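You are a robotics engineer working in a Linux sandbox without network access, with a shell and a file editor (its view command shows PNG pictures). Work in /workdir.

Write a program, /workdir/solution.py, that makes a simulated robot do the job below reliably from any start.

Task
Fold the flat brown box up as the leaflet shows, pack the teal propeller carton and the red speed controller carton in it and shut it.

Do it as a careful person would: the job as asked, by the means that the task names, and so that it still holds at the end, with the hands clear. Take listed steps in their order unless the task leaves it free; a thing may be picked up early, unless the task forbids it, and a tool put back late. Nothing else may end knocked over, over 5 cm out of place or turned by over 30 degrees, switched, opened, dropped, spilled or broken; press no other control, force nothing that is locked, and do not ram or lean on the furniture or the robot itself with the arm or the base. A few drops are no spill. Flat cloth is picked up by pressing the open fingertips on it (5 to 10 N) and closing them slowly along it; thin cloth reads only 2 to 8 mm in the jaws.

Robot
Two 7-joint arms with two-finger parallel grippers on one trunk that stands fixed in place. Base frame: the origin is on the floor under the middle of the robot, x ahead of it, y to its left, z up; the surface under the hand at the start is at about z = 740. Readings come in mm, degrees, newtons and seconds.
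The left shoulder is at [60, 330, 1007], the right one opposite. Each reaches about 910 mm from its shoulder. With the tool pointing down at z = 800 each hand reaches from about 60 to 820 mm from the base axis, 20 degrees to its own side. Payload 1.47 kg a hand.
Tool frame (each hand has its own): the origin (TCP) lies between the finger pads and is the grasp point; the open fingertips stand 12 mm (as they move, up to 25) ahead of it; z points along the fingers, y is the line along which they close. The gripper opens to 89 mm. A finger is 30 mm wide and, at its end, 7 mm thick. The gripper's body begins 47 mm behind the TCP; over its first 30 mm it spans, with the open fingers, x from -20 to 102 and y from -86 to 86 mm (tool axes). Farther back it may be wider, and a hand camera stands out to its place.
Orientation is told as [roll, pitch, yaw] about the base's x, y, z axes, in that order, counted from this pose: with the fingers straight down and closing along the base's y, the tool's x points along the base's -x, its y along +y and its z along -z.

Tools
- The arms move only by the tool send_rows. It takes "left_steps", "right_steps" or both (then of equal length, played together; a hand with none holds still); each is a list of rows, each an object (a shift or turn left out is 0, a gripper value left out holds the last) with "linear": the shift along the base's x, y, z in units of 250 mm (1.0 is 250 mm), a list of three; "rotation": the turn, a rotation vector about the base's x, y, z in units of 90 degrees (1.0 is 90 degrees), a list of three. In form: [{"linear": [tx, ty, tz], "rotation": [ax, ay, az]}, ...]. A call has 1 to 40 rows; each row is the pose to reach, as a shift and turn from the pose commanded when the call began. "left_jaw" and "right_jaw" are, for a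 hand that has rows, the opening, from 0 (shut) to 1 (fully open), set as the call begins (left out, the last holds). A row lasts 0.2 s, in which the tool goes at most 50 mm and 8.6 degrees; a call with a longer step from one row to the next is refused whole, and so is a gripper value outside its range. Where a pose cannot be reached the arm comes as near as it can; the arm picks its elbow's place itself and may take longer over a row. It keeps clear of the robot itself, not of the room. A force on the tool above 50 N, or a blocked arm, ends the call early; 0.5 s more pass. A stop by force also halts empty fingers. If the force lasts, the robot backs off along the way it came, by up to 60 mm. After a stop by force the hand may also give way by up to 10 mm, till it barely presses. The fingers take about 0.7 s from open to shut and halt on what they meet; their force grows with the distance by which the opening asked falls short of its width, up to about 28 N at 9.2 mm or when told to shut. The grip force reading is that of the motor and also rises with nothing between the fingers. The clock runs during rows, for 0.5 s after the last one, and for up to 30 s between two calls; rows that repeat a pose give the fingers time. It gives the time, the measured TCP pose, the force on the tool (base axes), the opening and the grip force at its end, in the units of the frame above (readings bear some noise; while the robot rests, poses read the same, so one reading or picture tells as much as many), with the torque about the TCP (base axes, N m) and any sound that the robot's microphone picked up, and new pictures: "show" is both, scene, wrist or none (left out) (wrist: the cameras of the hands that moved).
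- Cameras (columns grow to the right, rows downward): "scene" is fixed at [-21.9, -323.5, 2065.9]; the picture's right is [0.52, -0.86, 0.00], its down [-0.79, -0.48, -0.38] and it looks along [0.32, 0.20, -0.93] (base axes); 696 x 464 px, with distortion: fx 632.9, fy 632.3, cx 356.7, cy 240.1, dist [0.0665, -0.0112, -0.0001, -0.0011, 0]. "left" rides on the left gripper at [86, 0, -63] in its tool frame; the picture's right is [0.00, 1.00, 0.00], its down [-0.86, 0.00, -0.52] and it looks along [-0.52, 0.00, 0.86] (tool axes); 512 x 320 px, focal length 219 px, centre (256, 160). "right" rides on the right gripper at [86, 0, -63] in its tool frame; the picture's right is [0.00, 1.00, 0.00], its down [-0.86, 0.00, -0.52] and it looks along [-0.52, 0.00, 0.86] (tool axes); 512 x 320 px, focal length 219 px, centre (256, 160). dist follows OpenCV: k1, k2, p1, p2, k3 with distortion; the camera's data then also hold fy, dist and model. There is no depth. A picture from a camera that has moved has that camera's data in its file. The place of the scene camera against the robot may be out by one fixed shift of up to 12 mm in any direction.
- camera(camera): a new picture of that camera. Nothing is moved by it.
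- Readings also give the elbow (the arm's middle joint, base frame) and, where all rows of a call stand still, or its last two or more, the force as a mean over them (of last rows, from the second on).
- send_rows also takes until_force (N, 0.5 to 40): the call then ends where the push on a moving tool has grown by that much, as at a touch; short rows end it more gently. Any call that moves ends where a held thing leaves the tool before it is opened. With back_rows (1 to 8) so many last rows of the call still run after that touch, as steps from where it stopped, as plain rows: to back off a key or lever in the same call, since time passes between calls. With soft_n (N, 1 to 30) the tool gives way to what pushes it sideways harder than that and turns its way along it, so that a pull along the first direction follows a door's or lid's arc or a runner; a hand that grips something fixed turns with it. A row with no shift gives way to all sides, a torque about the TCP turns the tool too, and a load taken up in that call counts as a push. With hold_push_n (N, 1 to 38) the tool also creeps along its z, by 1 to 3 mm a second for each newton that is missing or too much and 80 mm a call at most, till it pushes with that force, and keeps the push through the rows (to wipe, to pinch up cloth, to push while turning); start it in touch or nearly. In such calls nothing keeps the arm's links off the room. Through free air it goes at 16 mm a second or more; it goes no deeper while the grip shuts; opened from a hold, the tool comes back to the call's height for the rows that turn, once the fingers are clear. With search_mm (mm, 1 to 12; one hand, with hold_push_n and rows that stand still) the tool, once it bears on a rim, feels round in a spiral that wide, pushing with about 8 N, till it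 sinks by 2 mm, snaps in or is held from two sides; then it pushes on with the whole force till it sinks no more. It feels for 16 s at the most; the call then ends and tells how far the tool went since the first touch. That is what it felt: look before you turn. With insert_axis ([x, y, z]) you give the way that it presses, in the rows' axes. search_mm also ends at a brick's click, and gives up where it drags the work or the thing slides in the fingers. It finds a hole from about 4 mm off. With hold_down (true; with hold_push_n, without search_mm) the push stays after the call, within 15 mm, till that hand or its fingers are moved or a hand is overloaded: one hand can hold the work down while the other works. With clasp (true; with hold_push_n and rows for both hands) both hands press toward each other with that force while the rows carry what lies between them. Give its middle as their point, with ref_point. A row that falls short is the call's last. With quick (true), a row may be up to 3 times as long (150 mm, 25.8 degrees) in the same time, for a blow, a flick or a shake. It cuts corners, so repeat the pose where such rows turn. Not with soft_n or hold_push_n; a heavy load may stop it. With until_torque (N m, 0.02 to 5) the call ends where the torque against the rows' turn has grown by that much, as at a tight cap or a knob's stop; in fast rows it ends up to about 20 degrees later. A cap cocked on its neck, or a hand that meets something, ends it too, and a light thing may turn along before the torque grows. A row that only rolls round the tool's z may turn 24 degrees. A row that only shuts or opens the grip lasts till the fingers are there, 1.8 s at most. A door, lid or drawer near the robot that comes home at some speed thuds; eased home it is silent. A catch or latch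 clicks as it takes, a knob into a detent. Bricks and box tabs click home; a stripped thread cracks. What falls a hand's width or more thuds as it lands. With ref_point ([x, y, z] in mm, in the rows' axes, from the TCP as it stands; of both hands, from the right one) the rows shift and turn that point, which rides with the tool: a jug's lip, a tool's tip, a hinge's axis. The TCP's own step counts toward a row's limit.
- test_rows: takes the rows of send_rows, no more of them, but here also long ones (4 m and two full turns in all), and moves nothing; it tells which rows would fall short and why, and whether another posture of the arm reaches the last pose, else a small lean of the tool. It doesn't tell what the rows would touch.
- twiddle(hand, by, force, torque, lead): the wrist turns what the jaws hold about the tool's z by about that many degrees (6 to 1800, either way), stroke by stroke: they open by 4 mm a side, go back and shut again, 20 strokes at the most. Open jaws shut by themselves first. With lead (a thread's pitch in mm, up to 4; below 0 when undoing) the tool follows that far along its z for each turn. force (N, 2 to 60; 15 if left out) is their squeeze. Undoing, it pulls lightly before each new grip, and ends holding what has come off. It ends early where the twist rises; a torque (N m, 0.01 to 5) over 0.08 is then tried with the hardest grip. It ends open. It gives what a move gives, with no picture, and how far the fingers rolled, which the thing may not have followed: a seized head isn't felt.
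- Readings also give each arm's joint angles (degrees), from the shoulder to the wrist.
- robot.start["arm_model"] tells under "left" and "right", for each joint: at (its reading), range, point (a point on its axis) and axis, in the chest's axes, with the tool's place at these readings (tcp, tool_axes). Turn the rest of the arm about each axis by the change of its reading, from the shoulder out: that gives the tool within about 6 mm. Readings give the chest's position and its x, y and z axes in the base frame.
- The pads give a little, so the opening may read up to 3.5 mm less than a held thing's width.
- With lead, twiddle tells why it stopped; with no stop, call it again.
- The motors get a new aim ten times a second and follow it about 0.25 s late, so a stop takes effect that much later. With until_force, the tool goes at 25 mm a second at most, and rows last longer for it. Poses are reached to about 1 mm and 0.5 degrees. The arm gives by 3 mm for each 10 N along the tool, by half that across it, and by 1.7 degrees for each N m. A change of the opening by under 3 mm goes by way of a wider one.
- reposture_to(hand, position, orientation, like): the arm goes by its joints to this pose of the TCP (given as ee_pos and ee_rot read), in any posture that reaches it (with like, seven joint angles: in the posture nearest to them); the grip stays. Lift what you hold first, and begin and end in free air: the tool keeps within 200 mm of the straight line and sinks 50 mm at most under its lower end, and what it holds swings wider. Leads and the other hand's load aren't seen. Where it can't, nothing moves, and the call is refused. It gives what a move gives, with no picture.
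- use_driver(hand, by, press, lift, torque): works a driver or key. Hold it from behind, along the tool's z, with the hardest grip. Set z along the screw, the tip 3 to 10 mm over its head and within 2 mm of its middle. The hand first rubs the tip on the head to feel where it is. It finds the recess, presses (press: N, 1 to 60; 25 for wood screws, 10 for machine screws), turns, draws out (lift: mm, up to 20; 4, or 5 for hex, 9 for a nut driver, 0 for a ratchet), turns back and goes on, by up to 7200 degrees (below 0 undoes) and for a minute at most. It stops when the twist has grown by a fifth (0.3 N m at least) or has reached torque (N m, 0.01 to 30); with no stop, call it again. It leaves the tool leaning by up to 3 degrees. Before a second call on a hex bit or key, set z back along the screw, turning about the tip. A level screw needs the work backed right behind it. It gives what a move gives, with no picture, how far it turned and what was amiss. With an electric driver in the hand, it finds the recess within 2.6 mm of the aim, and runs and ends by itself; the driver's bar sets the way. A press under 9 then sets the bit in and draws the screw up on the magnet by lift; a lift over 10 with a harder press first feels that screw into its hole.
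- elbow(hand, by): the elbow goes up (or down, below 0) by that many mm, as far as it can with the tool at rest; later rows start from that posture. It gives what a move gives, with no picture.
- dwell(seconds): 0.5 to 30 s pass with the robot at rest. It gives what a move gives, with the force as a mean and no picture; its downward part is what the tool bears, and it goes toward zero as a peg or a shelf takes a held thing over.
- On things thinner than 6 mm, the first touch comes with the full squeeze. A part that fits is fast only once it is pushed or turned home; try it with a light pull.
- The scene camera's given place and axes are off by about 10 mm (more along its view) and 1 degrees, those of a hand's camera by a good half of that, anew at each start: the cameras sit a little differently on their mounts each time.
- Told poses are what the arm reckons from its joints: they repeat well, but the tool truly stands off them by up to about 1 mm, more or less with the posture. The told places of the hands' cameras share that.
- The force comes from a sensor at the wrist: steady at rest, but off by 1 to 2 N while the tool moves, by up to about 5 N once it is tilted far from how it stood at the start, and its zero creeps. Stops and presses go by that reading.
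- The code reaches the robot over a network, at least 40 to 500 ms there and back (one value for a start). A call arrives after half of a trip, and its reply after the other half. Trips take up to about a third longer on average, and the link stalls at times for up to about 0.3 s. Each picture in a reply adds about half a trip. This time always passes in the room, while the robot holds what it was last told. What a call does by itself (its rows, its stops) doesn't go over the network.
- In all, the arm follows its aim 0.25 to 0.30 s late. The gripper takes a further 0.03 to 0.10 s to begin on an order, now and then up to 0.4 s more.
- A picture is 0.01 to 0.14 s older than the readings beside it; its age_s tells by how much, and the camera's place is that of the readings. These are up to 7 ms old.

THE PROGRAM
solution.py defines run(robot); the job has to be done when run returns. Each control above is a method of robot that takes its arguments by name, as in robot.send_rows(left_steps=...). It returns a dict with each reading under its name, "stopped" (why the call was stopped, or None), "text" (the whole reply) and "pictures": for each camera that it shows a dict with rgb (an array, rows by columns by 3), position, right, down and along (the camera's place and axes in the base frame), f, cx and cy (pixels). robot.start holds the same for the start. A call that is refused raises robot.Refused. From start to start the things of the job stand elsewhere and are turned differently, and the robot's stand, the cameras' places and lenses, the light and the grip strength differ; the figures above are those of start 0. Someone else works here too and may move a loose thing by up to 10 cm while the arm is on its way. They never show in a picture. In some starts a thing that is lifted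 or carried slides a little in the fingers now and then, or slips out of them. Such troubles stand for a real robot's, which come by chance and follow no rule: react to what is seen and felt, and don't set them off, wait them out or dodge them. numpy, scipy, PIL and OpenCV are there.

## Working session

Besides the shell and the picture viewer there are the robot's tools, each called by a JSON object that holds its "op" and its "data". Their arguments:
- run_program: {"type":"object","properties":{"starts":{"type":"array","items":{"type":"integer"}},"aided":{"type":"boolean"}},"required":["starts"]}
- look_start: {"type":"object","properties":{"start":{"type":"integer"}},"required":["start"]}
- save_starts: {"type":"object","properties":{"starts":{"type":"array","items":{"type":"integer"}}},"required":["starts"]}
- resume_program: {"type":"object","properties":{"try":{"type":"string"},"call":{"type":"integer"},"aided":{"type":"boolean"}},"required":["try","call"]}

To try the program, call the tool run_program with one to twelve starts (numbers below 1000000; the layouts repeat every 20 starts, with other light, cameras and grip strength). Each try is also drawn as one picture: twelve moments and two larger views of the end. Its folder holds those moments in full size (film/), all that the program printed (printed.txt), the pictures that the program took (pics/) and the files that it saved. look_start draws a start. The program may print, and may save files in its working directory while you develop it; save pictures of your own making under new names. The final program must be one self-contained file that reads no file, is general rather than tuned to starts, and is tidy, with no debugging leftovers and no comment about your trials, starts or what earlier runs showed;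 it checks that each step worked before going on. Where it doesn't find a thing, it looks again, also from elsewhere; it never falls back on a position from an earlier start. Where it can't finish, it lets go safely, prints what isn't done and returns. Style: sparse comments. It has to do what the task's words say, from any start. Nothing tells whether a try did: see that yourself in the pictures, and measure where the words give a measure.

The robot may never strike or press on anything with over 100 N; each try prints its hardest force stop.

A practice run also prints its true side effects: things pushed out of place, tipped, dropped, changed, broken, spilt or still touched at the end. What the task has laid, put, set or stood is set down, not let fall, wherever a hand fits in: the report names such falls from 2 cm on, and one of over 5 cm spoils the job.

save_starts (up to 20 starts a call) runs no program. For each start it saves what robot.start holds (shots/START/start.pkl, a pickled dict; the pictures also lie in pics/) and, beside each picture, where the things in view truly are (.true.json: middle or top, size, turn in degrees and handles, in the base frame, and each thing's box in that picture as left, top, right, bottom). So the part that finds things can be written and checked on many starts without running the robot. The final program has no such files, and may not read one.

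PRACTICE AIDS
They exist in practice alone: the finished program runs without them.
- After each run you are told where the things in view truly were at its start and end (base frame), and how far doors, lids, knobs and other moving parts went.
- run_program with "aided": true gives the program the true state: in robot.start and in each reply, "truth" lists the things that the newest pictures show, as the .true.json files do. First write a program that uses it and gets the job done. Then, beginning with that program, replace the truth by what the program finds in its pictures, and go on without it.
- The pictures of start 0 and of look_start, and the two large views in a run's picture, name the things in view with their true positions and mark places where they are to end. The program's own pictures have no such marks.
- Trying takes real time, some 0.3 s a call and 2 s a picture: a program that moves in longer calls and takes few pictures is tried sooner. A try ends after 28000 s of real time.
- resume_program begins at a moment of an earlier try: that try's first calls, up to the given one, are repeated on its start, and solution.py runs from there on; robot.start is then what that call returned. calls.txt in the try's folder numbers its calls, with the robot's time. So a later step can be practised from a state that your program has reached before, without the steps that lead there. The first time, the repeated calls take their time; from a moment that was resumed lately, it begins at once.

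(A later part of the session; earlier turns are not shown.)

```bash
cd /workdir && cat tmp/check.py; ls runs | tail -14
```

```text
import sys,glob,cv2,numpy as np,json,os
run=sys.argv[1]; tiles=[]
for d in sorted(glob.glob(f'/workdir/runs/{run}_start*')):
    best=None
    for f in sorted(glob.glob(d+'/pics/*_right.png'),key=lambda f:int(os.path.basename(f).split('_')[0])):
        j=json.load(open(f[:-4]+'.json')); 
        if j['right'][1]<-0.95 and j['position'][1]>-60: best=f
    a=cv2.imread(best); e=cv2.imread(sorted(glob.glob(d+'/film/*'))[-1])
    a=cv2.resize(a[20:260,106:406],(250,200)); e=cv2.resize(e,(300,200))
    t=np.hstack([a,e]); cv2.putText(t,d.split('start')[-1],(4,18),0,0.6,(0,255,255),2); tiles.append(t)
while len(tiles)%3: tiles.append(np.zeros_like(tiles[0]))
cv2.imwrite('/workdir/tmp/check.png',np.vstack([np.hstack(tiles[i:i+3]) for i in range(0,len(tiles),3)]))
094_start221
095_start221
096_start221
097_start221
098_start340
098_start341
098_start343
098_start345
098_start347
098_start349
098_start351
098_start354
098_start356
098_start358
```

```bash
cd /workdir && ls runs/098_start340; head -4 runs/098_start340/calls.txt | cut -c1-300; for d in runs/098_start*; do echo "== $d  $(wc -l < $d/calls.txt) calls: $(tail -1 $d/printed.txt)"; grep -i -E "left the|slip|slid|thud|50 N|block" $d/calls.txt | cut -c1-260; done
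```

```text
calls.txt
film
film.png
pics
printed.txt
solution.py
1 3.9 s reposture_to
2 8.2 s reposture_to
3 9.5 s send_rows
4 10.7 s dwell
== runs/098_start340  531 calls: The box is folded, packed and shut.
== runs/098_start341  543 calls: The box is folded, packed and shut.
== runs/098_start343  535 calls: The box is folded, packed and shut.
== runs/098_start345  530 calls: The box is folded, packed and shut.
== runs/098_start347  593 calls: The box is folded, packed and shut.
== runs/098_start349  578 calls: The box is folded, packed and shut.
== runs/098_start351  554 calls: The box is folded, packed and shut.
== runs/098_start354  589 calls: The box is folded, packed and shut.
== runs/098_start356  503 calls: The box is folded, packed and shut.
== runs/098_start358  493 calls: The box is folded, packed and shut.
```

```bash
cd /workdir && cmp solution.py runs/098_start340/solution.py && echo identical
```

```text
identical
```

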